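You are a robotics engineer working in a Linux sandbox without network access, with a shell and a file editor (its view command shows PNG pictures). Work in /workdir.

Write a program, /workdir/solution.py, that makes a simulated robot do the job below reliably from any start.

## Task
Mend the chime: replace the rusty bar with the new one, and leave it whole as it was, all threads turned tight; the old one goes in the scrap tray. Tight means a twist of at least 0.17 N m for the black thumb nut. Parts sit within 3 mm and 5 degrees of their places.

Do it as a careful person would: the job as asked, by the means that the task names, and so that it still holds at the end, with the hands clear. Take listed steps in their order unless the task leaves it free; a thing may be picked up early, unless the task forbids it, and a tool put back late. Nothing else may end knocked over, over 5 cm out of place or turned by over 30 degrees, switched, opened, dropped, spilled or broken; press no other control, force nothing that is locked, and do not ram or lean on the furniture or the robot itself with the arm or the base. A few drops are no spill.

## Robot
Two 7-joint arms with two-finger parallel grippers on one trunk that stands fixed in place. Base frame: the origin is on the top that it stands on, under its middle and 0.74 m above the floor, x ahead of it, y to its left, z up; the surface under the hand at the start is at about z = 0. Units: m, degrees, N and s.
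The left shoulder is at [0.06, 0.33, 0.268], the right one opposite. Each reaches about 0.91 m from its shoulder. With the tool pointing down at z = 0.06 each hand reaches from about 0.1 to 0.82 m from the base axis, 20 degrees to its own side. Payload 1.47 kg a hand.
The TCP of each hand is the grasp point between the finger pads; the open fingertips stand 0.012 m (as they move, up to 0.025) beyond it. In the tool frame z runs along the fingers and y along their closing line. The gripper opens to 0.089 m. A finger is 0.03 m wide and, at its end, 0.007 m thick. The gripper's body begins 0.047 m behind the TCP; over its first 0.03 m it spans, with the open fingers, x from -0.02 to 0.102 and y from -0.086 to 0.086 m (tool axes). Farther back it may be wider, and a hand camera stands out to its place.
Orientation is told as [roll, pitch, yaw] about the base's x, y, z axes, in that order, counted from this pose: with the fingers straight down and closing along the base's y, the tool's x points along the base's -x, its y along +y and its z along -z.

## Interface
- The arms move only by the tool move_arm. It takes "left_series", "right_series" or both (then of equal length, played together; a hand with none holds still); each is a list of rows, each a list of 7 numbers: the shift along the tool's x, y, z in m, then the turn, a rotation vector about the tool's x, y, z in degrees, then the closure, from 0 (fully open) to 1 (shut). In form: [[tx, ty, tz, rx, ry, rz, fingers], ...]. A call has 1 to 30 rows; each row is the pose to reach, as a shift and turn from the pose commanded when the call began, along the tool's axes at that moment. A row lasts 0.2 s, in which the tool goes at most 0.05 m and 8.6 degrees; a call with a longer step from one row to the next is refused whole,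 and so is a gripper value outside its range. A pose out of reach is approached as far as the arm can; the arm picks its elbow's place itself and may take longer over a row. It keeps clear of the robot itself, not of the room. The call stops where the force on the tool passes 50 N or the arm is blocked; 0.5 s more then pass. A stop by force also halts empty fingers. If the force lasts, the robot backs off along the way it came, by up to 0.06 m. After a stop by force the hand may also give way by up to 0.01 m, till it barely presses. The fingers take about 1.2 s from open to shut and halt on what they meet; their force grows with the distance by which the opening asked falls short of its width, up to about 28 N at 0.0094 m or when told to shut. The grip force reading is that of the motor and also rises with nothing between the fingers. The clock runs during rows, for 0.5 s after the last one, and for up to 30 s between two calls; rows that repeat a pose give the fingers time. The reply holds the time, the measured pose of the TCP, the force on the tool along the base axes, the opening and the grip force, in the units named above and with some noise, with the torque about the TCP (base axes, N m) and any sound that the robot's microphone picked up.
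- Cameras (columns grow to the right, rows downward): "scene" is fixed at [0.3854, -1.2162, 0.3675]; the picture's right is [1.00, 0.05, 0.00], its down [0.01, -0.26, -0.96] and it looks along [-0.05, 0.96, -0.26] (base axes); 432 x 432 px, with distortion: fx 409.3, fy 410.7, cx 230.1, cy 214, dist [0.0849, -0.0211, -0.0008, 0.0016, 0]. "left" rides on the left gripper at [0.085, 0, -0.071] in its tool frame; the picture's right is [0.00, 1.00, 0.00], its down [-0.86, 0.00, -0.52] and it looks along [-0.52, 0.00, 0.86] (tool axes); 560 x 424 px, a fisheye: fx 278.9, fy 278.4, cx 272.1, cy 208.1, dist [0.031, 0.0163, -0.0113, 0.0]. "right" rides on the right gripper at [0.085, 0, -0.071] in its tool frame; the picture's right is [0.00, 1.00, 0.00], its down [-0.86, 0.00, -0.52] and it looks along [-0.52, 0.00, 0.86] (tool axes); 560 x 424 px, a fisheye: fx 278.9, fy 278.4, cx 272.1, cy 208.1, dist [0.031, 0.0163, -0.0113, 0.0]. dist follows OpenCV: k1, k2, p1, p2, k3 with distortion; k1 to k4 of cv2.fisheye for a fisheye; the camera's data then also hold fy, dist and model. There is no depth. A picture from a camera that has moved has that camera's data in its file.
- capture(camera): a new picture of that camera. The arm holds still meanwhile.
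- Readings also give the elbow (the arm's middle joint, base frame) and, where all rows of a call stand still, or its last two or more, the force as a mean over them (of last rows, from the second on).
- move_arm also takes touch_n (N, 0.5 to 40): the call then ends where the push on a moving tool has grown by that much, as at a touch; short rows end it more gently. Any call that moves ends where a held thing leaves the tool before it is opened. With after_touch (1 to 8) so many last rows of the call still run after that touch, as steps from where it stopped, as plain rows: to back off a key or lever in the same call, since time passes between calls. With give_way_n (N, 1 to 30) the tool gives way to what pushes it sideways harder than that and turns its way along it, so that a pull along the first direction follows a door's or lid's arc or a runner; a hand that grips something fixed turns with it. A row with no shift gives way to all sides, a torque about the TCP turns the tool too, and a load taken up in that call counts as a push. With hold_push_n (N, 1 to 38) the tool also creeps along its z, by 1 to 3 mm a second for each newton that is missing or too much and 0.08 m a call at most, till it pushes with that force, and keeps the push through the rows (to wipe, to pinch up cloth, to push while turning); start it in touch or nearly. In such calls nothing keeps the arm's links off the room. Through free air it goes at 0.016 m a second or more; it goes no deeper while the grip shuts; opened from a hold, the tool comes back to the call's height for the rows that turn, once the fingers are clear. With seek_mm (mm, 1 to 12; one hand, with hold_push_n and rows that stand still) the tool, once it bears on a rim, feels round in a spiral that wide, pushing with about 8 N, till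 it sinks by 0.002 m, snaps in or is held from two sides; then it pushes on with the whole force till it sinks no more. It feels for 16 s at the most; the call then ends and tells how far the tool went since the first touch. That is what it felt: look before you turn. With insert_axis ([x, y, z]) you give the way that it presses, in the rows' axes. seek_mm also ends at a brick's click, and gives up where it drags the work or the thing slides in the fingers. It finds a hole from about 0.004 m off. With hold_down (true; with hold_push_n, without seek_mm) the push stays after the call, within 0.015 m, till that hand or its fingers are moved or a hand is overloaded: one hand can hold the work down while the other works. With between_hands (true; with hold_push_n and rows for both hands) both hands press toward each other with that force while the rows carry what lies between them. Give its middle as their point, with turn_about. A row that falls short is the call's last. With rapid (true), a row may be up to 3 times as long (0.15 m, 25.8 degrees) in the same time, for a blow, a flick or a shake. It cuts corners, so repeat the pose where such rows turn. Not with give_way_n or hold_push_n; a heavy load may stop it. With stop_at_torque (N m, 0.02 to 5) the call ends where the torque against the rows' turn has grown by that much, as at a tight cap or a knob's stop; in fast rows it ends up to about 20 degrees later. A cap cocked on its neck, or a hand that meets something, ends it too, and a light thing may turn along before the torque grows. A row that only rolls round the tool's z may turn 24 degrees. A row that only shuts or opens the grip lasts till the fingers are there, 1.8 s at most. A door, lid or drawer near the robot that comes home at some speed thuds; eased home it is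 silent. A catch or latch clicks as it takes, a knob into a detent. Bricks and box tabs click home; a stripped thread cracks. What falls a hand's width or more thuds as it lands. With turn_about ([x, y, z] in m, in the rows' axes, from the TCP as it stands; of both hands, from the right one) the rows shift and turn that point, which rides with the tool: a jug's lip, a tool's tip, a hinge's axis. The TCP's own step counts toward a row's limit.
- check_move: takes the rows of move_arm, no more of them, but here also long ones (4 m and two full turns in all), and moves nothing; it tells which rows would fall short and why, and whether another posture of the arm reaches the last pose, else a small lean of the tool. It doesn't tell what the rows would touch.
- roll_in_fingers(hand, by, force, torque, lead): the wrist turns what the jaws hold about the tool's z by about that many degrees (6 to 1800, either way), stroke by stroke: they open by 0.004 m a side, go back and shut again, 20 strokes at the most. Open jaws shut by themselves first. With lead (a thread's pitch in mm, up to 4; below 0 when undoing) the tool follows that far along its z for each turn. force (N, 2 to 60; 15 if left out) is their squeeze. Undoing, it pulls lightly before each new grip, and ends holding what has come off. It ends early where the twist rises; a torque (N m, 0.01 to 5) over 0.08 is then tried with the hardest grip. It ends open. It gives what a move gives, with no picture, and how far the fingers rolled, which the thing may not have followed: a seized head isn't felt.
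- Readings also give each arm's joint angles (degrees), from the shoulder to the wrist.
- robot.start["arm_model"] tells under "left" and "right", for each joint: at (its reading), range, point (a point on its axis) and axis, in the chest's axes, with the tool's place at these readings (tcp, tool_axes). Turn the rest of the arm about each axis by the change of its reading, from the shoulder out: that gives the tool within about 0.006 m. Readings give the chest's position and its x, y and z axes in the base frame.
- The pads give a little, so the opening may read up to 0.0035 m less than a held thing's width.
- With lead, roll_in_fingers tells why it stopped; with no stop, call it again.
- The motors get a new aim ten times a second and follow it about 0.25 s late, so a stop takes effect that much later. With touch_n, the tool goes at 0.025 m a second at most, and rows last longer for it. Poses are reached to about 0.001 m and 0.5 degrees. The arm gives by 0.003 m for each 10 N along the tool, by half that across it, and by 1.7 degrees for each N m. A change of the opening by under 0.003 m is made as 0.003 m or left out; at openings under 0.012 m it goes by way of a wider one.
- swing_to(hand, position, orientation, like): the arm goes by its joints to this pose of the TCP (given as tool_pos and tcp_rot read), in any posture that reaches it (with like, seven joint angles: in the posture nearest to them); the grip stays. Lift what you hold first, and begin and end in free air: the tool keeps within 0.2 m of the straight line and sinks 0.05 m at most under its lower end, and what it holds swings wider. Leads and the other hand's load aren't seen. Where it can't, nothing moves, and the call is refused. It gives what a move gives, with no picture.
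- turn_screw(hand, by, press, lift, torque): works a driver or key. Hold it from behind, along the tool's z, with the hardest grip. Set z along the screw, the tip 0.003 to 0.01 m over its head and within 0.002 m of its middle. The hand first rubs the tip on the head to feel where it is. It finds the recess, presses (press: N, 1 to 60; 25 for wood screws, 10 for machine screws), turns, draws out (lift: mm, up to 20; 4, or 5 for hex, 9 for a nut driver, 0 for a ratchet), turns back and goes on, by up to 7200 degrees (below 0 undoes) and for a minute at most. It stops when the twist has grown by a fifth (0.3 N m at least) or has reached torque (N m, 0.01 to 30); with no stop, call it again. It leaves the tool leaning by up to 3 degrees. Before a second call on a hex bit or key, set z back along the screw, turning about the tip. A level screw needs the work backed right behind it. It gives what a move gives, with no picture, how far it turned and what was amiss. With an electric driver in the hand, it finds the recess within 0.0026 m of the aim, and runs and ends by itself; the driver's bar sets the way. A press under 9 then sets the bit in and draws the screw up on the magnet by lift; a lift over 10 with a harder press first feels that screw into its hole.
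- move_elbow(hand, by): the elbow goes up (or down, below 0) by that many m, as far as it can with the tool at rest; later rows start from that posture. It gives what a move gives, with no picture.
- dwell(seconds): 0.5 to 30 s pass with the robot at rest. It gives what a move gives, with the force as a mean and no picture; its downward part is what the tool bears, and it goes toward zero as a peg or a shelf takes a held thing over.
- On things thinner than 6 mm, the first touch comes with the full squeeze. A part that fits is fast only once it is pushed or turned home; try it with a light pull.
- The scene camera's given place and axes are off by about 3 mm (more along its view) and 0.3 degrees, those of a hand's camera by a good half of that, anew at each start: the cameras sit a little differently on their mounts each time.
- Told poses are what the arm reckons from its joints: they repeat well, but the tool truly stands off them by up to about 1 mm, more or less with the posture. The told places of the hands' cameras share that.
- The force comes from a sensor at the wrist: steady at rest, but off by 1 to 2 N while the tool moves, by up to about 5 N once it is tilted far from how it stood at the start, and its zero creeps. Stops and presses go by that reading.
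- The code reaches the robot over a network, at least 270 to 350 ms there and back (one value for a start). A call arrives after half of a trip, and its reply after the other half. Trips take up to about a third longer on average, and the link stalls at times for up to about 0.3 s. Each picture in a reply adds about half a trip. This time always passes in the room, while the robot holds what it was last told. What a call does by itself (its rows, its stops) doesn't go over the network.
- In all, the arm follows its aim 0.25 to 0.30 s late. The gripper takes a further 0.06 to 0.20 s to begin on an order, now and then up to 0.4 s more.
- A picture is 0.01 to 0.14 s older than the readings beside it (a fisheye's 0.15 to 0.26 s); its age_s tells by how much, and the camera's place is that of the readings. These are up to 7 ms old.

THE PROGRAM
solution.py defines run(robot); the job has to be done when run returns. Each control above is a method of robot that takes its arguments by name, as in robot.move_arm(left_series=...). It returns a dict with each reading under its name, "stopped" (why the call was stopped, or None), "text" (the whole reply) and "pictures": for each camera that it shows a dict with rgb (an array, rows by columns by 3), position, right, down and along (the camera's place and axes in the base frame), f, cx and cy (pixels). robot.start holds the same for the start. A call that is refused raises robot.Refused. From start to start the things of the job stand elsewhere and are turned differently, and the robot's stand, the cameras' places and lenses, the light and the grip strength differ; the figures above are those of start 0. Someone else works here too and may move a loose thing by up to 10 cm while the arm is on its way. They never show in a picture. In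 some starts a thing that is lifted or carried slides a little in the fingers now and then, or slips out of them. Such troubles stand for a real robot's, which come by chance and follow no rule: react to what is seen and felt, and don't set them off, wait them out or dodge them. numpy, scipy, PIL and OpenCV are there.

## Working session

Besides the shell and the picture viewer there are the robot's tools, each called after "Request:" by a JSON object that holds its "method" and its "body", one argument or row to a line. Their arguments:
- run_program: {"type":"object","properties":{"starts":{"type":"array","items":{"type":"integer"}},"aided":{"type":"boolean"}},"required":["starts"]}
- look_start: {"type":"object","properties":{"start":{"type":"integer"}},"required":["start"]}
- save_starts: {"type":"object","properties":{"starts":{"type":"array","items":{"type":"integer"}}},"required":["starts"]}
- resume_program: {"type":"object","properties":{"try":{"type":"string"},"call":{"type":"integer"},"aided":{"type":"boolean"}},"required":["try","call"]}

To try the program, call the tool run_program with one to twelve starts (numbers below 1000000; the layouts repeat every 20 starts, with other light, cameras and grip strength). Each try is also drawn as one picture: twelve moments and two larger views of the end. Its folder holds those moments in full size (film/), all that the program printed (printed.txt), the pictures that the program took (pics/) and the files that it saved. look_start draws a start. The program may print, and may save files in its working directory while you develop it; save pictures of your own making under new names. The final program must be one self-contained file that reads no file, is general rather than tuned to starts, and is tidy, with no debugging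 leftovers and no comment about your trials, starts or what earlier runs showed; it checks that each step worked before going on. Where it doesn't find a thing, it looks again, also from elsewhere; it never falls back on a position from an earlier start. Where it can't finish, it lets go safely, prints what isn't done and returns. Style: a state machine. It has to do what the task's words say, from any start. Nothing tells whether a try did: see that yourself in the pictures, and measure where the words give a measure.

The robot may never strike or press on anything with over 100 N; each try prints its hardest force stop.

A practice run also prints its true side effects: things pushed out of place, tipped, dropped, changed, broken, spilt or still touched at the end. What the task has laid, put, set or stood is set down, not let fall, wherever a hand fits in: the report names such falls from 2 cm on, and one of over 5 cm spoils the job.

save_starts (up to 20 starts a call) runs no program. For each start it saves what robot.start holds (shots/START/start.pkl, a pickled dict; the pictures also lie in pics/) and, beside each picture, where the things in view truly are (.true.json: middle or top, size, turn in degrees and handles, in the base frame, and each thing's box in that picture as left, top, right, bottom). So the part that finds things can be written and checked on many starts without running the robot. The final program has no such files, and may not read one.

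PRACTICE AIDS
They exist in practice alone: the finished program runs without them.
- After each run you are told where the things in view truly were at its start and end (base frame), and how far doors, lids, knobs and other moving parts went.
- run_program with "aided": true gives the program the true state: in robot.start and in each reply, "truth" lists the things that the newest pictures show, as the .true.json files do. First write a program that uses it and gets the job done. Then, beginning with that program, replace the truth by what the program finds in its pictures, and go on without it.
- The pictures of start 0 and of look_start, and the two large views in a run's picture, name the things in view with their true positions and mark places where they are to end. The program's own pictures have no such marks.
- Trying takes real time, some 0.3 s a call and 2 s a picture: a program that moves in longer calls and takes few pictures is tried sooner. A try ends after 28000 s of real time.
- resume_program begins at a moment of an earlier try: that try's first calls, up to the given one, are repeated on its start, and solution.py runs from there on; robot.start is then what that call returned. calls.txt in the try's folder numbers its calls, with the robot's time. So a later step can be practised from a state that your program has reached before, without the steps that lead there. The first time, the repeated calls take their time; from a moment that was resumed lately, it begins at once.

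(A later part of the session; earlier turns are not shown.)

```bash
cd /workdir; cat lib1.py; cat off.py
```

```text
import math, pickle, traceback
import numpy as np
from scipy.spatial.transform import Rotation
_log=open('log.txt','w'); _print=print
def print(*a): _print(*a,file=_log,flush=True)
np.set_printoptions(precision=4,suppress=True)
UP = np.array([0.0, 0.0, 1.0])
def wrap(a): return (a + 180.0) % 360.0 - 180.0
def bearing(v): return math.degrees(math.atan2(v[1], v[0]))
def turn(deg): return Rotation.from_euler("z", deg, degrees=True).as_matrix()
DOWN = np.diag([1.0, -1.0, -1.0])
def attitude(heading, lean=0.0):
    return Rotation.from_euler("yz", [lean, heading], degrees=True).as_matrix() @ DOWN
SHOTS=[]; LIVE={}
class Arm:
    def __init__(self, robot, name):
        self.robot, self.name = robot, name; LIVE[name]=self
        self.shoulder = np.array([0.06,0.33 if name=='left' else -0.33,0])
        self.reply = robot.start; self.closure = 0.0; self.sense=1 if name=='left' else -1
        self.resync()
    def read(self, key): return self.reply[f"{self.name}_{key}"]
    def measured(self):
        r = Rotation.from_euler("xyz", self.read("tcp_rot"), degrees=True).as_matrix()
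        return np.array(self.read("tool_pos"), float), r @ np.diag([-1.0, 1.0, -1.0])
    def resync(self): self.p, self.R = self.measured()
    @property
    def heading(self): return bearing(self.R[:, 0])
    @property
    def lean(self): return math.degrees(math.asin(-self.R[2, 0]))
    def show(s,tag=''):
        ex=[l[:120] for l in s.reply['text'].split('\n') if not l.startswith(('left_','right_','clock','chest')) and 'joints allow' not in l]
        print(tag,s.name[0],s.reply['clock'],s.read('tool_pos'),s.read('tcp_rot'),'F',s.read('ft_force'),'Mz',s.read('moment')[2],'w',s.read('grip_width'),s.read('grasp_force'),'J',[int(x) for x in s.read('joint angles')],*ex)
    def play(self, poses, **opt):
        while poses:
            rows = []
            for p, R, closure in poses[:30]:
                spin = Rotation.from_matrix(self.R.T @ R).as_rotvec(degrees=True)
                if np.linalg.norm(spin) > 160: break
                rows.append([float(x) for x in (*self.R.T @ (p - self.p), *spin, closure)])
            self.reply = self.robot.move_arm(**{f"{self.name}_series": rows}, **opt)
            self.closure = rows[-1][6]
            short = "out of reach" in self.reply["text"]
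            if short: self.show("   !")
            if short or 'leant on' in self.reply['text'] or 'left the tool' in self.reply['text']: self.show('TROUBLE'); self.snap('trouble'); raise RuntimeError('trouble')
            if short or self.reply["stopped"] or "hold_push_n" in opt:
                self.resync(); return not (short or self.reply["stopped"])
            self.p, self.R = poses[len(rows) - 1][:2]
            poses = poses[len(rows):]
        return True
    def go(self, p=None, heading=None, lean=0.0, width=None, step=0.035, rest=0, **opt):
        p = self.p if p is None else np.asarray(p, float)
        heading = self.heading if heading is None else heading
        closure = self.closure if width is None else 1 - width / 0.089
        b0, b1 = bearing(self.p - self.shoulder), bearing(p - self.shoulder)
        j7 = self.read('joint angles')[6] * self.sense
        rest_ = j7 - wrap(b1 - b0); spin = wrap(heading - self.heading + rest_) - rest_
        h0, l0 = self.heading, self.lean
        n = max(1, math.ceil(max(np.linalg.norm(p - self.p) / step, math.hypot(spin, lean - l0) / 7.5)))
        poses = [(self.p + (p - self.p) * k, attitude(h0 + spin * k, l0 + (lean - l0) * k), closure) for k in np.arange(1, n + 1) / n]
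        return self.play(poses + poses[-1:] * rest, **opt)
    def shift(self, d, **opt): return self.go(self.p + d, lean=self.lean, **opt)
    def fingers(self, width): return self.play([(self.p, self.R, 1 - width / 0.089)])
    def snap(self, tag, cam=None):
        r = self.robot.capture(camera=cam or self.name)
        self.last = r
        pickle.dump(dict(pic=r['pictures'][cam or self.name], truth=r.get('truth'), arm=self.name, read={k:v for k,v in self.reply.items() if k not in('pictures','truth','arm_model')}), open(f'{len(SHOTS):03d}_{tag}.pkl','wb')); SHOTS.append(tag)
        return r
    def roll(self, **kw):
        self.reply = self.robot.roll_in_fingers(hand=self.name, **kw); self.resync()
        self.closure = 1.0 if self.read('grasp_force')>5 else 1 - self.read('grip_width') / 0.089
        self.show('roll'); return self.reply['stopped']
    def swing(self, p, heading, like):
        rot = Rotation.from_matrix(attitude(heading) @ np.diag([-1.0, 1.0, -1.0])).as_euler('xyz', degrees=True)
        self.reply = self.robot.swing_to(hand=self.name, position=[float(x) for x in p], orientation=[float(x) for x in rot], like=[float(x) for x in like]); self.resync(); self.show('swing')
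LAST={}
def T(r,name,near=None):
    ts=[t for t in r['truth'] if t['name']==name and 'centre' in t]
    if near is not None and ts: return min(ts,key=lambda t:np.linalg.norm(np.array(t['centre'])-near))
    if ts: LAST[name]=ts[0]
    return LAST[name]
def run(robot):
    try: job(robot)
    except Exception: print(traceback.format_exc()); _print(traceback.format_exc()[-30:])
# offline helpers
import pickle,glob,re,sys,os
exec(open('head.py').read()); exec(open('see.py').read()); exec(open('shapes.py').read()); OPEN_CHIME=open_chime(BAR_V)
np.set_printoptions(precision=2,suppress=True,linewidth=200)
def files(run,pat): return sorted(f for f in glob.glob(f'runs/{run}/*.pkl') if re.fullmatch(pat,f.split('/')[-1][4:-4]))
def view(f,mounts):
    d=pickle.load(open(f,'rb')); a=d['arm']; r=d['read']
    R=Rotation.from_euler('xyz',r[a+'_tcp_rot'],degrees=True).as_matrix()@np.diag([-1.,1,-1])
    v=View(d['pic'],mounts.setdefault(a,np.zeros(6)),r[a+'_grip_width']); v.truth=d['truth']; v.arm=a; v.name=f; v.opening=r[a+'_grip_width']
    return v
def true(v,name,z=None,near=None):
    ts=[t for t in (v.truth or []) if t['name']==name and 'centre' in t]
    if not ts: return None
    t=ts[0] if near is None else min(ts,key=lambda t:np.linalg.norm(np.array(t['centre'])-near))
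    return Pose.level([*t['centre'][:2],t['foot_top_z'][0] if z is None else z],t['yaw'])
def draw(v,shape=None,pose=None,k=2,reach=2):
    im=v.lens['rgb'][:,:,::-1].astype(np.float32); im=255*(im/255)**0.7; im[v.clear<0.5]=im[v.clear<0.5]*0.7+np.array([70,0,0])
    im=cv2.resize(im.astype(np.uint8),None,fx=k,fy=k,interpolation=cv2.INTER_CUBIC)
    def dot(q,c):
        for x,y in q: cv2.circle(im,(int(((x+.5)*k-.5)*16),int(((y+.5)*k-.5)*16)),16,c,-1,cv2.LINE_AA,4)
    if shape:
        eye=pose.into(v.camera.p)
        for p in shape:
            if p.kind:
                r=p.outline(eye); s=np.ones(len(r),bool)
                for o in shape:
                    if o is not p: s&=~o.hides(r,eye)
                dot(v.project(pose.out(r[s])),(0,0,255))
        dot(find_edges(v,shape,pose,reach).marks,(0,255,0))
    cv2.putText(im,'/'.join(v.name.split('/')[-2:])[:-4],(5,15),0,0.5,(0,255,255))
    return im
def sheet(ims,cols,name='tmp/a.png'):
    ims=list(ims)
    while len(ims)%cols: ims.append(np.zeros_like(ims[0]))
    cv2.imwrite(name,np.vstack([np.hstack(ims[k:k+cols]) for k in range(0,len(ims),cols)]))
RUNS=['023_start%d'%s for s in (14,19,1,2,3,4)]
from collections import defaultdict
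def resid(v,shape,pose,acc,names,reach=3):
    """outward offset in mm by part, side and rim"""
    eye=pose.into(v.camera.p)
    for p,nm in zip(shape,names):
        if not p.kind: continue
        ks=[o.kind for o in shape]
        for o in shape:
            if o is not p: o.kind=None
        e=find_edges(v,shape,pose,reach)
        for o,k in zip(shape,ks): o.kind=k
        rim=p.outline(eye)
        for pt,n,m in zip(e.points,e.normals,e.marks):
            i=np.argmin(np.linalg.norm(rim-pt,axis=1)); o=p.outward[i]
            q=v.project(pose.out([pt,pt+1e-3*o])); g=(q[1]-q[0])@n; d=eye-pt; sl=(d@o)/d[2]
            side='r' if len(set(map(tuple,np.round(p.outward,3))))>4 else 'uv'[int(abs(o[1])>.5)]
            acc[nm,side,'face' if sl>0 else 'away'].append(((m-q[0])@n/g,abs(sl),g))
def report(acc):
    for k in sorted(acc):
        a=np.array(acc[k]); 
        if len(a)<15: continue
        w=np.ones(len(a)); A=np.c_[np.ones(len(a)),a[:,1]]
        for i in range(10):
            c=np.linalg.lstsq(A*w[:,None],a[:,0]*w,rcond=None)[0]; w=1/np.sqrt(1+((a[:,0]-A@c)/0.3)**2)
        print(k,len(a),'med %.2f mad %.2f | off %.2f + %.2f*slope (slope %.2f+-%.2f) px/mm %.1f'%(np.median(a[:,0]),1.48*np.median(abs(a[:,0]-np.median(a[:,0]))),*c,a[:,1].mean(),a[:,1].std(),a[:,2].mean()))
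def calibrated(run):
    m={}
    for tag,th in (('cover[123]',CLOSED_CHIME),('nopen',OPEN_CHIME)):
        vs=[view(f,m) for f in files(run,tag)]
        if vs: fit(vs,th.shape,true(vs[-1],'door chime base',0),ON_TOP,calibrate=True)
    return m
```

```bash
cd /workdir && cat mk.sh pk.py short.py mont.py t12.py; for f in t13.py t14.py t15.py t16.py; do echo "## $f"; cat $f; done; ls runs; nproc; free -g
```

```text
#!/bin/bash
cat lib0.py $1 > solution.py
import sys,cv2,numpy as np,pickle
sc=float(sys.argv[1]); cols=int(sys.argv[2]); ims=[]
for f in sys.argv[3:]:
    im=pickle.load(open(f,'rb'))['pic']['rgb'][:,:,::-1].copy(); cv2.putText(im,f.split('/')[-2][4:]+'/'+f.split('/')[-1][:-4],(5,15),0,0.5,(0,255,255)); ims.append(im)
h=max(i.shape[0] for i in ims); w=max(i.shape[1] for i in ims)
ims=[cv2.copyMakeBorder(i,0,h-i.shape[0],0,w-i.shape[1],cv2.BORDER_CONSTANT) for i in ims]
while len(ims)%cols: ims.append(np.zeros_like(ims[0]))
m=np.vstack([np.hstack(ims[k:k+cols]) for k in range(0,len(ims),cols)])
cv2.imwrite('/workdir/tmp/a.png',cv2.resize(m,None,fx=sc,fy=sc,interpolation=cv2.INTER_CUBIC if sc>1 else cv2.INTER_AREA))
import sys,re
for l in open(sys.argv[1]):
    l=l.rstrip()
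    if l.startswith(('left_','right_','clock','chest','  File','    ~','      nearF')): continue
    l=re.sub(r"; the commanded pose.*","",l); l=l.replace('the force on the tool changed by as much as was asked','TOUCH').replace('black thumb nut','nut')
    l=re.sub(r"'size': \[[^\]]*\], ","",l); l=l.replace("'name': ","").replace("'centre': ","").replace("'foot_top_z'","z").replace(', ',' ').replace("'","")
    l=re.sub(r"\(.* hand\): ","",l); l=re.sub(r'(?<=[\[ -])0\.','.',l)
    print(l[:int(sys.argv[2]) if len(sys.argv)>2 else 220])
import sys,cv2,numpy as np
# usage: mont.py scale cols files...
sc=float(sys.argv[1]); cols=int(sys.argv[2]); ims=[cv2.imread(f) for f in sys.argv[3:]]
h=max(i.shape[0] for i in ims); w=max(i.shape[1] for i in ims)
ims=[cv2.copyMakeBorder(i,0,h-i.shape[0],0,w-i.shape[1],cv2.BORDER_CONSTANT) for i in ims]
while len(ims)%cols: ims.append(np.zeros_like(ims[0]))
m=np.vstack([np.hstack(ims[k:k+cols]) for k in range(0,len(ims),cols)])
cv2.imwrite('/workdir/tmp/a.png',cv2.resize(m,None,fx=sc,fy=sc,interpolation=cv2.INTER_CUBIC if sc>1 else cv2.INTER_AREA))
from off import *
ims=[]
def crop(v,shape,pose,k=7,w=420,reach=3,off=(0,0,.008)):
    im=draw(v,shape,pose,k=k,reach=reach); x,y=(v.project(pose.out(off))*k).astype(int); im=cv2.copyMakeBorder(im,w,w,w,w,cv2.BORDER_CONSTANT)
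    return im[y+w//2:y+w//2+w,x+w//2:x+w//2+w]
if __name__=='__main__':
  for run in (RUNS[1],RUNS[4]):
    m=calibrated(run)
    for n in ('063','064','065','066'):
        v=view(glob.glob(f'runs/{run}/{n}_*')[0],m); t=true(v,'black thumb nut',LEDGE,near=v.tool.p*FLAT); r=fit([v],NUT.shape,t,(FREE,FREE,SET,SET,SET,SET),(3,2))
        ims.append(crop(v,NUT.shape,r.pose,k=5))
  v=view(glob.glob(f'runs/{run}/042_*')[0],m); t=true(v,'rusty bar',.05)
  ims+=[crop(v,OLD_BAR.shape,t,k=5,off=(u,0,0)) for u in(.045,-.04)]
  v=view(glob.glob(f'runs/{run}/053_*')[0],m); t=fit([v],NEW_BAR.shape,true(v,'new bar',.0173),LEVEL).pose
  ims+=[crop(v,NEW_BAR.shape,t,k=5,off=(u,0,0)) for u in(.055,-.05)]
  sheet(ims,4)
## t13.py
from off import *
from scipy.optimize import least_squares
rows=[];keys={}
for run in RUNS:
    for f in files(run,'cover[123]|cover|coverlow|ncover.*|open|nopen|overnut|old|oldlow|loosenut.*|nutheld|done|withnew'):
        d=pickle.load(open(f,'rb')); a=d['arm']; s=d['read']; pic=d['pic']
        R=Rotation.from_euler('xyz',s[a+'_tcp_rot'],degrees=True).as_matrix()@np.diag([-1.,1,-1]); C=np.column_stack([pic['right'],pic['down'],pic['along']])
        rows.append((keys.setdefault((run,a),len(keys)),np.array(s[a+'_tool_pos']),R,np.array(pic['position']),C))
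Ms=np.array([r[2].T@r[4] for r in rows]); M=Rotation.from_matrix(Ms).mean(); print(np.round(M.as_matrix(),5)*1000, np.std((M.inv()*Rotation.from_matrix(Ms)).as_rotvec(degrees=True),axis=0))
M=M.as_matrix()
def res(x): return np.concatenate([(r[3]-r[1]-(r[4]@M.T)@x[:3]-x[3+3*r[0]:6+3*r[0]])*1000 for r in rows]+[x[5::3]*100])
o=least_squares(res,np.r_[.085,0,-.071,np.zeros(3*len(keys))],loss='soft_l1',f_scale=.2)
print(o.x[:3]*1000, np.median(abs(res(o.x)[:-len(keys)].reshape(-1,3)),axis=0)*1.48)
for k,i in keys.items(): print(k,o.x[3+3*i:6+3*i]*1000)
## t14.py
from off import *
MOUNT=Pose([.085,0,-.071],[[0,-.85607,-.51687],[1,0,0],[0,-.51687,.85607]])
def tool(v):
    R=v.told.R@MOUNT.R.T; return Pose(v.told.p-R@MOUNT.p,R)
for run in RUNS[:4]:
    m=calibrated(run); print(run)
    for pat,th,name,play in (('.*coverheld|coverasideheld|popped',COVER,'chime cover',(.003,.003,.006,.05,.05,.05)),('newheld|oldheld',None,None,(.003,.001,.003,.01,.05,.01)),('.*nutheld',NUT,'black thumb nut',(.002,.0005,.003,SET,SET,SET))):
        out=[]
        for f in files(run,pat):
            v=view(f,m); T=tool(v)
            if 'newheld' in f: th,name=NEW_BAR,'new bar'
            if 'oldheld' in f: th,name=OLD_BAR,'rusty bar'
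            t=true(v,name,near=T.p)
            if t is None: continue
            r=fit([v],th.shape,t,play,(6,3,2)); l=T.sees(r.pose)
            out.append('%s s%.2f %.1f %.1f %.1f t%.1f'%(f.split('/')[-1][:3],r.share,*l.p*1000,l.tilt))
        print('  ',' | '.join(out))
## t15.py
from off import *
from t12 import crop
m=calibrated('023_start14')
FL=[Part("black", NUT_RADIUS, (0.0,0.010), bevel=0.0005, step=0.002), BORE]
ims=[]
for f in ['runs/023_start14/081_drop.pkl']+files('024_start14','.*')[:6]+files('023_start14','loosenut.*')[:3]:
    v=view(f,m); t=true(v,'black thumb nut',LEDGE,near=np.array([.273,-.261,0]))
    if t is None: continue
    rs=[fit([v],sh,t,(FREE,FREE,SET,SET,SET,SET),(6,3,2)) for sh in (NUT.shape,FL)]
    print(f,v.tool.p,[(round(r.share,2),(r.pose.p-t.p)[:2]*1000) for r in rs])
    ims.append(crop(v,FL,rs[1].pose,k=4,w=300,reach=2))
sheet(ims,5)
## t16.py
from off import *
for run in RUNS[1:5]:
    m=calibrated(run); out=[]
    fs=files(run,'coverheld'); ref=None
    v=view(files(run,'newdown')[0],m); a=fit([v],OPEN_CHIME.shape,true(v,'door chime base',0)).pose; t0=true(v,'door chime base',0)
    for f in fs[5:9]:
        v=view(f,m); t=true(v,'door chime base',0); c=true(v,'chime cover')
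        if t is None: out.append('-'); continue
        c=fit([v],COVER.shape,c,ANY_WAY,(6,3,2)).pose
        v.mask(c.out(corners(COVER.shape[0])))
        r=fit([v],OPEN_CHIME.shape,t); out.append('%s s%.2f d%.1f %s'%(f.split('/')[-1][:3],r.share,r.doubt*1000,(t.into(r.pose.p)-t0.into(a.p))*1000))
    print(run,' | '.join(out)); out=[]
    for f in files(run,'tight|snug|overnut'):
        v=view(f,m); c=fit([v],OPEN_CHIME.shape,true(v,'door chime base',0) or c).pose; l=c.into(v.tool.p)
        g=c.then(Pose.level([np.sign(l[0])*STUD_U,np.sign(l[1])*BAR_V,.057],0)); r=fit([v],NUT.shape,g,(.0003,.0003,.005,SET,SET,SET),(8,4,2))
        out.append('s%.2f z%.1f'%(r.share,c.into(r.pose.p)[2]*1000))
    print('    ',' | '.join(out))
002_start0
003_start0
004_start0
005_start0
006_start0
007_start0
008_start0
009_start13
009_start14
009_start16
009_start19
009_start5
009_start9
010_start0
011_start0
012_start0
013_start0
013_start14
013_start16
013_start19
013_start5
013_start9
014_start0
015_start0
015_start14
015_start16
015_start19
016_start0
016_start14
016_start16
016_start19
017_start0
017_start14
017_start16
017_start19
018_start16
019_start0
020_start16
021_start16
022_start16
023_start1
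023_start14
023_start19
023_start2
023_start3
023_start4
024_start14
2
               total        used        free      shared  buff/cache   available
Mem:               3           0           3           0           0           3
Swap:              0           0           0
```

```bash
cd /workdir && cat runs/023_start1/log.txt | cut -c1-260; ls runs/023_start1 | head -150 | tr '\n' ' '
```

```text
holding r 42.1 [0.3244, -0.2968, 0.0463] [0.0, -25.1, 135.1] F [-3.5, 1.6, 14.3] Mz 0.05 w 0.0 21.8 J [-6, -2, 2, 153, 21, 50, 24]
took chime cover l 50.9 [0.226, -0.198, 0.1043] [0.0, -0.2, -135.1] F [3.0, 0.4, 0.1] Mz -0.22 w 0.0399 27.4 J [68, 23, 4, 106, -2, 49, 118]
   held 50.9 chime cover [0.0002 0.     0.0473] yaw -90.0 tilt 0 w 0.0399
pull [-5.4, -10.4, -1.9]
   held 55.8 chime cover [-0.0001  0.0001  0.0468] yaw -90.0 tilt 0 w 0.0399
   held 58.3 chime cover [-0.0001  0.0007  0.0473] yaw -89.9 tilt 0 w 0.0399
 r 73.5 [0.2259, -0.1987, 0.195] [-0.2, 0.1, -134.7] F [0.4, 0.3, 0.5] Mz -0.02 w 0.0703 0.0 J [30, -56, 7, 164, 6, 72, -13]
took chime cover r 81.8 [0.226, -0.1983, 0.1101] [-0.3, 0.1, -134.8] F [0.3, 0.2, 0.4] Mz -0.01 w 0.0399 27.9 J [31, -48, 9, 175, 8, 53, -13]
   held 81.8 chime cover [0.0001 0.0001 0.0511] yaw -90.0 tilt 0 w 0.0399
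   held 84.2 chime cover [0.0011 0.0002 0.0513] yaw -90.0 tilt 0 w 0.0399
   held 88.6 chime cover [0.0009 0.0001 0.0518] yaw -90.0 tilt 0 w 0.0399
   held 92.8 chime cover [ 0.0008 -0.0001  0.0517] yaw -90.0 tilt 0 w 0.0399
swing r 109.5 [0.3969, -0.6651, 0.3595] [0.1, -0.3, 135.0] F [0.4, 0.2, 0.0] Mz -0.02 w 0.0884 0.0 J [-132, 6, 92, 95, -6, 85, 5]
rusty side v -0.046
roll l 200.9 [0.2253, -0.2632, 0.0832] [-0.4, -0.2, -74.6] F [0.2, -0.5, -0.2] Mz 0.0 w 0.0376 0.1 J [81, 37, -9, 89, 7, 53, 175] fingers rolled: -811.0 strokes: 7
roll l 275.6 [0.224, -0.2621, 0.0856] [0.6, -0.7, -74.5] F [0.2, -0.5, -0.1] Mz 0.0 w 0.0376 0.1 J [84, 36, -11, 90, 8, 52, 175] fingers rolled: -900.0 strokes: 6
roll l 321.0 [0.2235, -0.2616, 0.0923] [0.4, -0.1, -73.7] F [0.1, -0.7, 0.2] Mz 0.0 w 0.0248 27.9 J [85, 36, -13, 89, 9, 54, 175] fingers rolled: -540.0 strokes: 4 stopped: it has come off its thread and is still held
   held 321.0 black thumb nut [-0.0008  0.0012  0.0183] yaw -59.3 tilt 1 w 0.0248
   held 322.8 black thumb nut [-0.0007  0.0012  0.0182] yaw -59.3 tilt 1 w 0.0248
   held 329.6 black thumb nut [-0.0006 -0.0006  0.0193] yaw -59.0 tilt 1 w 0.0248
roll l 404.7 [0.1606, -0.1976, 0.0826] [-0.2, 0.0, -75.2] F [0.0, -0.6, 0.3] Mz -0.01 w 0.0376 0.0 J [99, 24, -21, 111, 12, 46, 175] fingers rolled: -810.0 strokes: 6
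roll l 480.5 [0.1603, -0.1978, 0.0853] [0.2, -0.3, -75.0] F [0.2, -0.3, 0.3] Mz -0.01 w 0.0376 0.1 J [101, 24, -23, 111, 13, 45, 175] fingers rolled: -900.0 strokes: 6
roll l 526.7 [0.1609, -0.1977, 0.0911] [0.2, 0.2, -84.6] F [-0.1, -0.5, 0.1] Mz -0.01 w 0.0248 27.7 J [86, 22, -7, 111, 3, 46, 172] fingers rolled: -530.0 strokes: 4 stopped: it has come off its thread and is still held
   held 526.7 black thumb nut [0.0005 0.0011 0.0181] yaw -60.4 tilt 0 w 0.0248
   held 528.5 black thumb nut [-0.0002  0.001   0.019 ] yaw -60.4 tilt 0 w 0.0248
   held 535.5 black thumb nut [ 0.0005 -0.0013  0.0197] yaw -60.0 tilt 1 w 0.0248
swing r 554.1 [0.3967, -0.6657, 0.3596] [0.2, 0.0, 135.1] F [0.3, 0.3, -0.7] Mz -0.03 w 0.0884 0.0 J [-69, 0, 24, 95, 0, 84, 0]
took rusty bar r 580.6 [0.1934, -0.2281, 0.0693] [-0.2, 0.0, 135.1] F [-1.2, -0.6, -0.4] Mz -0.09 w 0.0281 27.5 J [80, -96, -70, 181, -70, 96, 126]
   held 580.6 rusty bar [ 0.0004 -0.0004  0.0173] yaw 0.0 tilt 0 w 0.0281
   held 584.2 rusty bar [ 0.0006 -0.0005  0.017 ] yaw 0.0 tilt 0 w 0.0281
   held 588.0 rusty bar [0.0008 0.0003 0.0163] yaw 0.0 tilt 0 w 0.0281
tray moved [0. 0.]
   held 593.6 rusty bar [ 0.0003 -0.0005  0.0172] yaw 0.0 tilt 0 w 0.0281
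took new bar r 613.2 [0.3384, -0.4507, 0.0355] [0.2, -0.1, 142.8] F [0.3, 0.1, -0.2] Mz -0.02 w 0.0281 28.0 J [56, -94, -86, 154, -89, 96, 68]
   held 613.2 new bar [ 0.0007 -0.0002  0.0165] yaw 0.0 tilt 0 w 0.0281
   held 615.6 new bar [0.0007 0.0003 0.0164] yaw 0.0 tilt 0 w 0.0281
   held 618.0 new bar [0.0008 0.0002 0.0161] yaw 0.0 tilt 0 w 0.0281
   held 621.6 new bar [0.001  0.0002 0.0161] yaw 0.0 tilt 0 w 0.0281
   held 623.5 new bar [0.0009 0.     0.0162] yaw 0.0 tilt 0 w 0.0281
   held 625.3 new bar [0.0012 0.0003 0.0161] yaw 0.0 tilt 0 w 0.0281
   held 628.1 new bar [0.0009 0.0003 0.0161] yaw 0.0 tilt 0 w 0.0277
[ 0.1935 -0.2295  0.    ] {'name': 'new bar', 'centre': [0.199, -0.224, 0.054], 'size': [0.152, 0.028, 0.004], 'yaw': -45.0, 'tilt': 63, 'foot_top_z': [0.04, 0.067]}
swing r 644.1 [0.3969, -0.6651, 0.36] [0.0, -0.1, 134.9] F [-0.2, 0.5, -0.5] Mz -0.03 w 0.0888 0.1 J [-134, 6, 94, 95, -6, 85, 5]
took black thumb nut l 661.0 [0.3376, -0.2629, 0.0448] [0.3, -0.1, 135.0] F [-0.4, -0.3, 0.6] Mz -0.01 w 0.0248 27.7 J [53, 49, 16, 76, -14, 56, 27]
   held 661.0 black thumb nut [ 0.0004 -0.0003  0.0188] yaw -61.0 tilt 0 w 0.0248
   held 663.4 black thumb nut [ 0.0008 -0.0002  0.019 ] yaw -61.0 tilt 0 w 0.0248
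   held 669.9 black thumb nut [0.0008 0.0006 0.0193] yaw -61.0 tilt 0 w 0.0248
   held 671.6 black thumb nut [0.0012 0.0008 0.0178] yaw -61.0 tilt 0 w 0.0248
   held 674.2 black thumb nut [0.0001 0.001  0.0181] yaw -60.9 tilt 0 w 0.0248
   on [0.161, -0.197, 0.075] [ 0.1613 -0.1974  0.    ] [0.   0.   0.03]
   held 677.6 black thumb nut [ 0.0004 -0.0002  0.0188] yaw -60.4 tilt 0 w 0.0248
   started [0.161, -0.197, 0.067] [ 0.1613 -0.1974  0.    ]
roll l 746.3 [0.1605, -0.1966, 0.0825] [-0.7, 0.1, 94.9] F [-0.3, -0.5, 0.5] Mz -0.02 w 0.0376 0.1 J [51, 26, 30, 111, -19, 46, 7] fingers rolled: 1000.0 strokes: 7
roll l 806.3 [0.1605, -0.1972, 0.0821] [-0.1, 0.0, 94.6] F [-0.3, -0.7, 0.8] Mz -0.01 w 0.0376 0.0 J [50, 26, 30, 111, -18, 46, 6] fingers rolled: 540.0 strokes: 7
roll l 863.8 [0.1604, -0.1975, 0.0812] [0.6, 0.1, -90.9] F [-0.4, -0.7, 0.8] Mz -0.01 w 0.0373 0.1 J [94, 24, -16, 111, 8, 45, 162] fingers rolled: 563.0 strokes: 6 stopped: the twist at the wrist rose to the torque asked for
snug [0.4, 0.34, 0.33, 0.27] 1.0
took black thumb nut l 890.9 [0.2931, -0.306, 0.0447] [0.1, 0.2, 134.1] F [-0.2, -0.4, 0.9] Mz -0.02 w 0.0248 27.9 J [68, 53, 2, 67, -2, 59, 25]
   held 890.9 black thumb nut [-0.0009 -0.0007  0.0187] yaw -59.0 tilt 0 w 0.0248
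   held 893.3 black thumb nut [-0.0003 -0.0002  0.0191] yaw -59.0 tilt 0 w 0.0248
   held 899.3 black thumb nut [-0.0002  0.0004  0.0193] yaw -59.0 tilt 0 w 0.0248
   held 901.0 black thumb nut [0.0001 0.0003 0.0183] yaw -59.0 tilt 0 w 0.0248
   held 905.0 black thumb nut [-0.0003  0.0007  0.0188] yaw -58.8 tilt 0 w 0.0248
   on [0.225, -0.26, 0.067] [ 0.2245 -0.2607  0.    ] [0.   0.   0.03]
   held 908.4 black thumb nut [-0.0006 -0.0006  0.0188] yaw -58.8 tilt 0 w 0.0248
   started [0.225, -0.26, 0.067] [ 0.2256 -0.2607  0.    ]
roll l 979.2 [0.2239, -0.2601, 0.0827] [0.9, -0.1, -75.4] F [-0.3, -0.7, 1.0] Mz -0.02 w 0.0376 0.1 J [52, 39, 28, 90, -22, 55, -167] fingers rolled: 1170.0 strokes: 7
roll l 1041.8 [0.2241, -0.2603, 0.0824] [0.2, -0.5, -76.1] F [-0.3, -0.4, 1.3] Mz -0.01 w 0.0376 0.0 J [43, 43, 40, 89, -32, 58, -162] fingers rolled: 420.0 strokes: 7
roll l 1092.7 [0.2237, -0.2589, 0.0822] [-0.1, -0.8, -4.1] F [0.0, -0.6, 1.5] Mz -0.02 w 0.0373 0.1 J [53, 39, 26, 90, -21, 54, -96] fingers rolled: 433.0 strokes: 5 stopped: the twist at the wrist rose to the torque asked for
snug [0.3, 0.39, 0.34, 0.33] 0.0
snug [0.12, 0.12, 0.21, 0.23, 0.29, 0.22, 0.25] -20.0
snug [0.13, 0.18, 0.22, 0.19, 0.26, 0.28, 0.3] -19.0
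swing r 1153.8 [0.3974, -0.6651, 0.36] [-0.2, 0.1, 135.1] F [0.3, 0.2, -0.1] Mz -0.03 w 0.0888 0.1 J [-86, 0, 41, 95, 0, 84, 0]
MOVED chime cover 1163.5 [ 0.028 -0.056  0.   ] False 0.0109
took chime cover r 1174.1 [0.4397, -0.7349, 0.0852] [-0.2, -0.2, -135.0] F [0.4, 0.8, 1.1] Mz 0.06 w 0.0399 27.5 J [-77, 31, 35, 105, -22, 50, -76]
   held 1174.1 chime cover [-0.0004 -0.0003  0.0462] yaw -90.0 tilt 0 w 0.0399
   held 1176.3 chime cover [-0.      0.0004  0.0468] yaw -90.0 tilt 0 w 0.0399
   held 1181.0 chime cover [-0.0006  0.0002  0.0463] yaw -90.0 tilt 0 w 0.0399
   held 1185.6 chime cover [0.     0.0004 0.0464] yaw -90.0 tilt 0 w 0.0399
   held 1187.3 chime cover [0.0001 0.0002 0.0456] yaw -90.0 tilt 0 w 0.0399
   held 1190.9 chime cover [0.0002 0.0005 0.0464] yaw -90.0 tilt 0 w 0.0399
   held 1194.9 chime cover [0.0004 0.0005 0.0459] yaw -90.0 tilt 0 w 0.0399
{'name': 'chime cover', 'centre': [0.226, -0.193, 0.059], 'size': [0.209, 0.151, 0.078], 'yaw': -46.0, 'tilt': 0, 'foot_top_z': [0.019, 0.098]}
press10 r 1197.9 [0.2259, -0.1925, 0.1046] [-0.1, -0.2, -135.9] F [0.6, -2.4, 7.3] Mz -0.04 w 0.0399 27.4 J [5, -55, 41, 173, 38, 60, -33]
press16 r 1200.3 [0.2264, -0.1924, 0.1045] [-0.1, -0.2, -135.9] F [-1.8, -2.8, 14.4] Mz -0.04 w 0.0399 27.5 J [5, -54, 41, 173, 38, 60, -33]
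press22 r 1202.8 [0.2261, -0.1927, 0.1035] [0.0, -0.1, -135.9] F [-5.6, -7.5, 21.7] Mz 0.12 w 0.0399 27.8 J [6, -54, 40, 173, 37, 59, -32] heard: snap
END {'name': 'chime cover', 'centre': [0.226, -0.193, 0.057], 'size': [0.209, 0.151, 0.078], 'yaw': -46.0, 'tilt': 0, 'foot_top_z': [0.018, 0.096]} {'name': 'door chime base', 'centre': [0.226, -0.193, 0.03], 'size': [0.3, 0.18, 0.061], 'yaw': -46.0, 'tilt': 0
000_survey.pkl 001_survey.pkl 002_nearA.pkl 003_nearA.pkl 004_nearB.pkl 005_cover0.pkl 006_cover1.pkl 007_cover2.pkl 008_cover3.pkl 009_cover.pkl 010_cover.pkl 011_coverlow.pkl 012_coverheld.pkl 013_popped.pkl 014_loose.pkl 015_loose.pkl 016_ncover.pkl 017_ncover.pkl 018_ncoverlow.pkl 019_ncoverheld.pkl 020_coverheld.pkl 021_coverheld.pkl 022_coverheld.pkl 023_coverdown.pkl 024_open.pkl 025_open.pkl 026_open.pkl 027_overnut.pkl 028_nutheld.pkl 029_nutheld.pkl 030_nutheld.pkl 031_nutdown.pkl 032_overnut.pkl 033_nutheld.pkl 034_nutheld.pkl 035_nutheld.pkl 036_nutdown.pkl 037_nonuts.pkl 038_tray.pkl 039_nopen.pkl 040_nopen.pkl 041_nopen.pkl 042_old.pkl 043_old.pkl 044_oldlow.pkl 045_oldheld.pkl 046_oldheld.pkl 047_oldheld.pkl 048_overtray.pkl 049_oldheld.pkl 050_olddown.pkl 051_new.pkl 052_new.pkl 053_newlow.pkl 054_newheld.pkl 055_newheld.pkl 056_newheld.pkl 057_newheld.pkl 058_newheld.pkl 059_newheld.pkl 060_newheld.pkl 061_newdown.pkl 062_withnew.pkl 063_loosenut.pkl 064_loosenut.pkl 065_loosenutlow.pkl 066_loosenutheld.pkl 067_nutheld.pkl 068_nutheld.pkl 069_nutheld.pkl 070_nutheld.pkl 071_nutheld.pkl 072_tight.pkl 073_overnut.pkl 074_snug.pkl 075_loosenut.pkl 076_loosenut.pkl 077_loosenutlow.pkl 078_loosenutheld.pkl 079_nutheld.pkl 080_nutheld.pkl 081_nutheld.pkl 082_nutheld.pkl 083_nutheld.pkl 084_tight.pkl 085_overnut.pkl 086_snug.pkl 087_overnut.pkl 088_snug.pkl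 089_overnut.pkl 090_snug.pkl 091_done.pkl 092_coveraside.pkl 093_coveraside.pkl 094_coverasidelow.pkl 095_coveraside.pkl 096_coveraside.pkl 097_coverasidelow.pkl 098_coverasideheld.pkl 099_coverheld.pkl 100_coverheld.pkl 101_coverheld.pkl 102_coverheld.pkl 103_coverheld.pkl 104_coverheld.pkl 105_end.pkl calls.txt film film.png log.txt pics printed.txt solution.py 
```

View /workdir/start0/pics/000_scene.png

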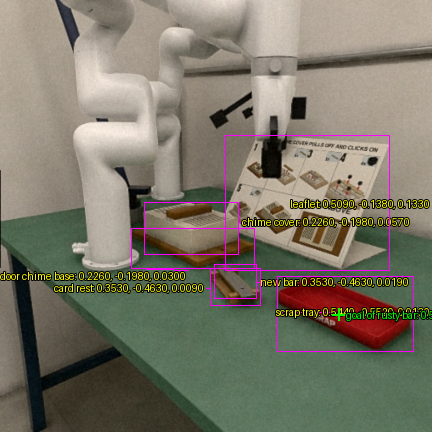

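```bash
cd /workdir && R=runs/023_start1 && python pk.py 0.9 3 $R/000* $R/001* $R/002* $R/003* $R/025* $R/037* $R/041* $R/053* $R/060* $R/061* $R/065* $R/070*
```

```text
(no output)
```

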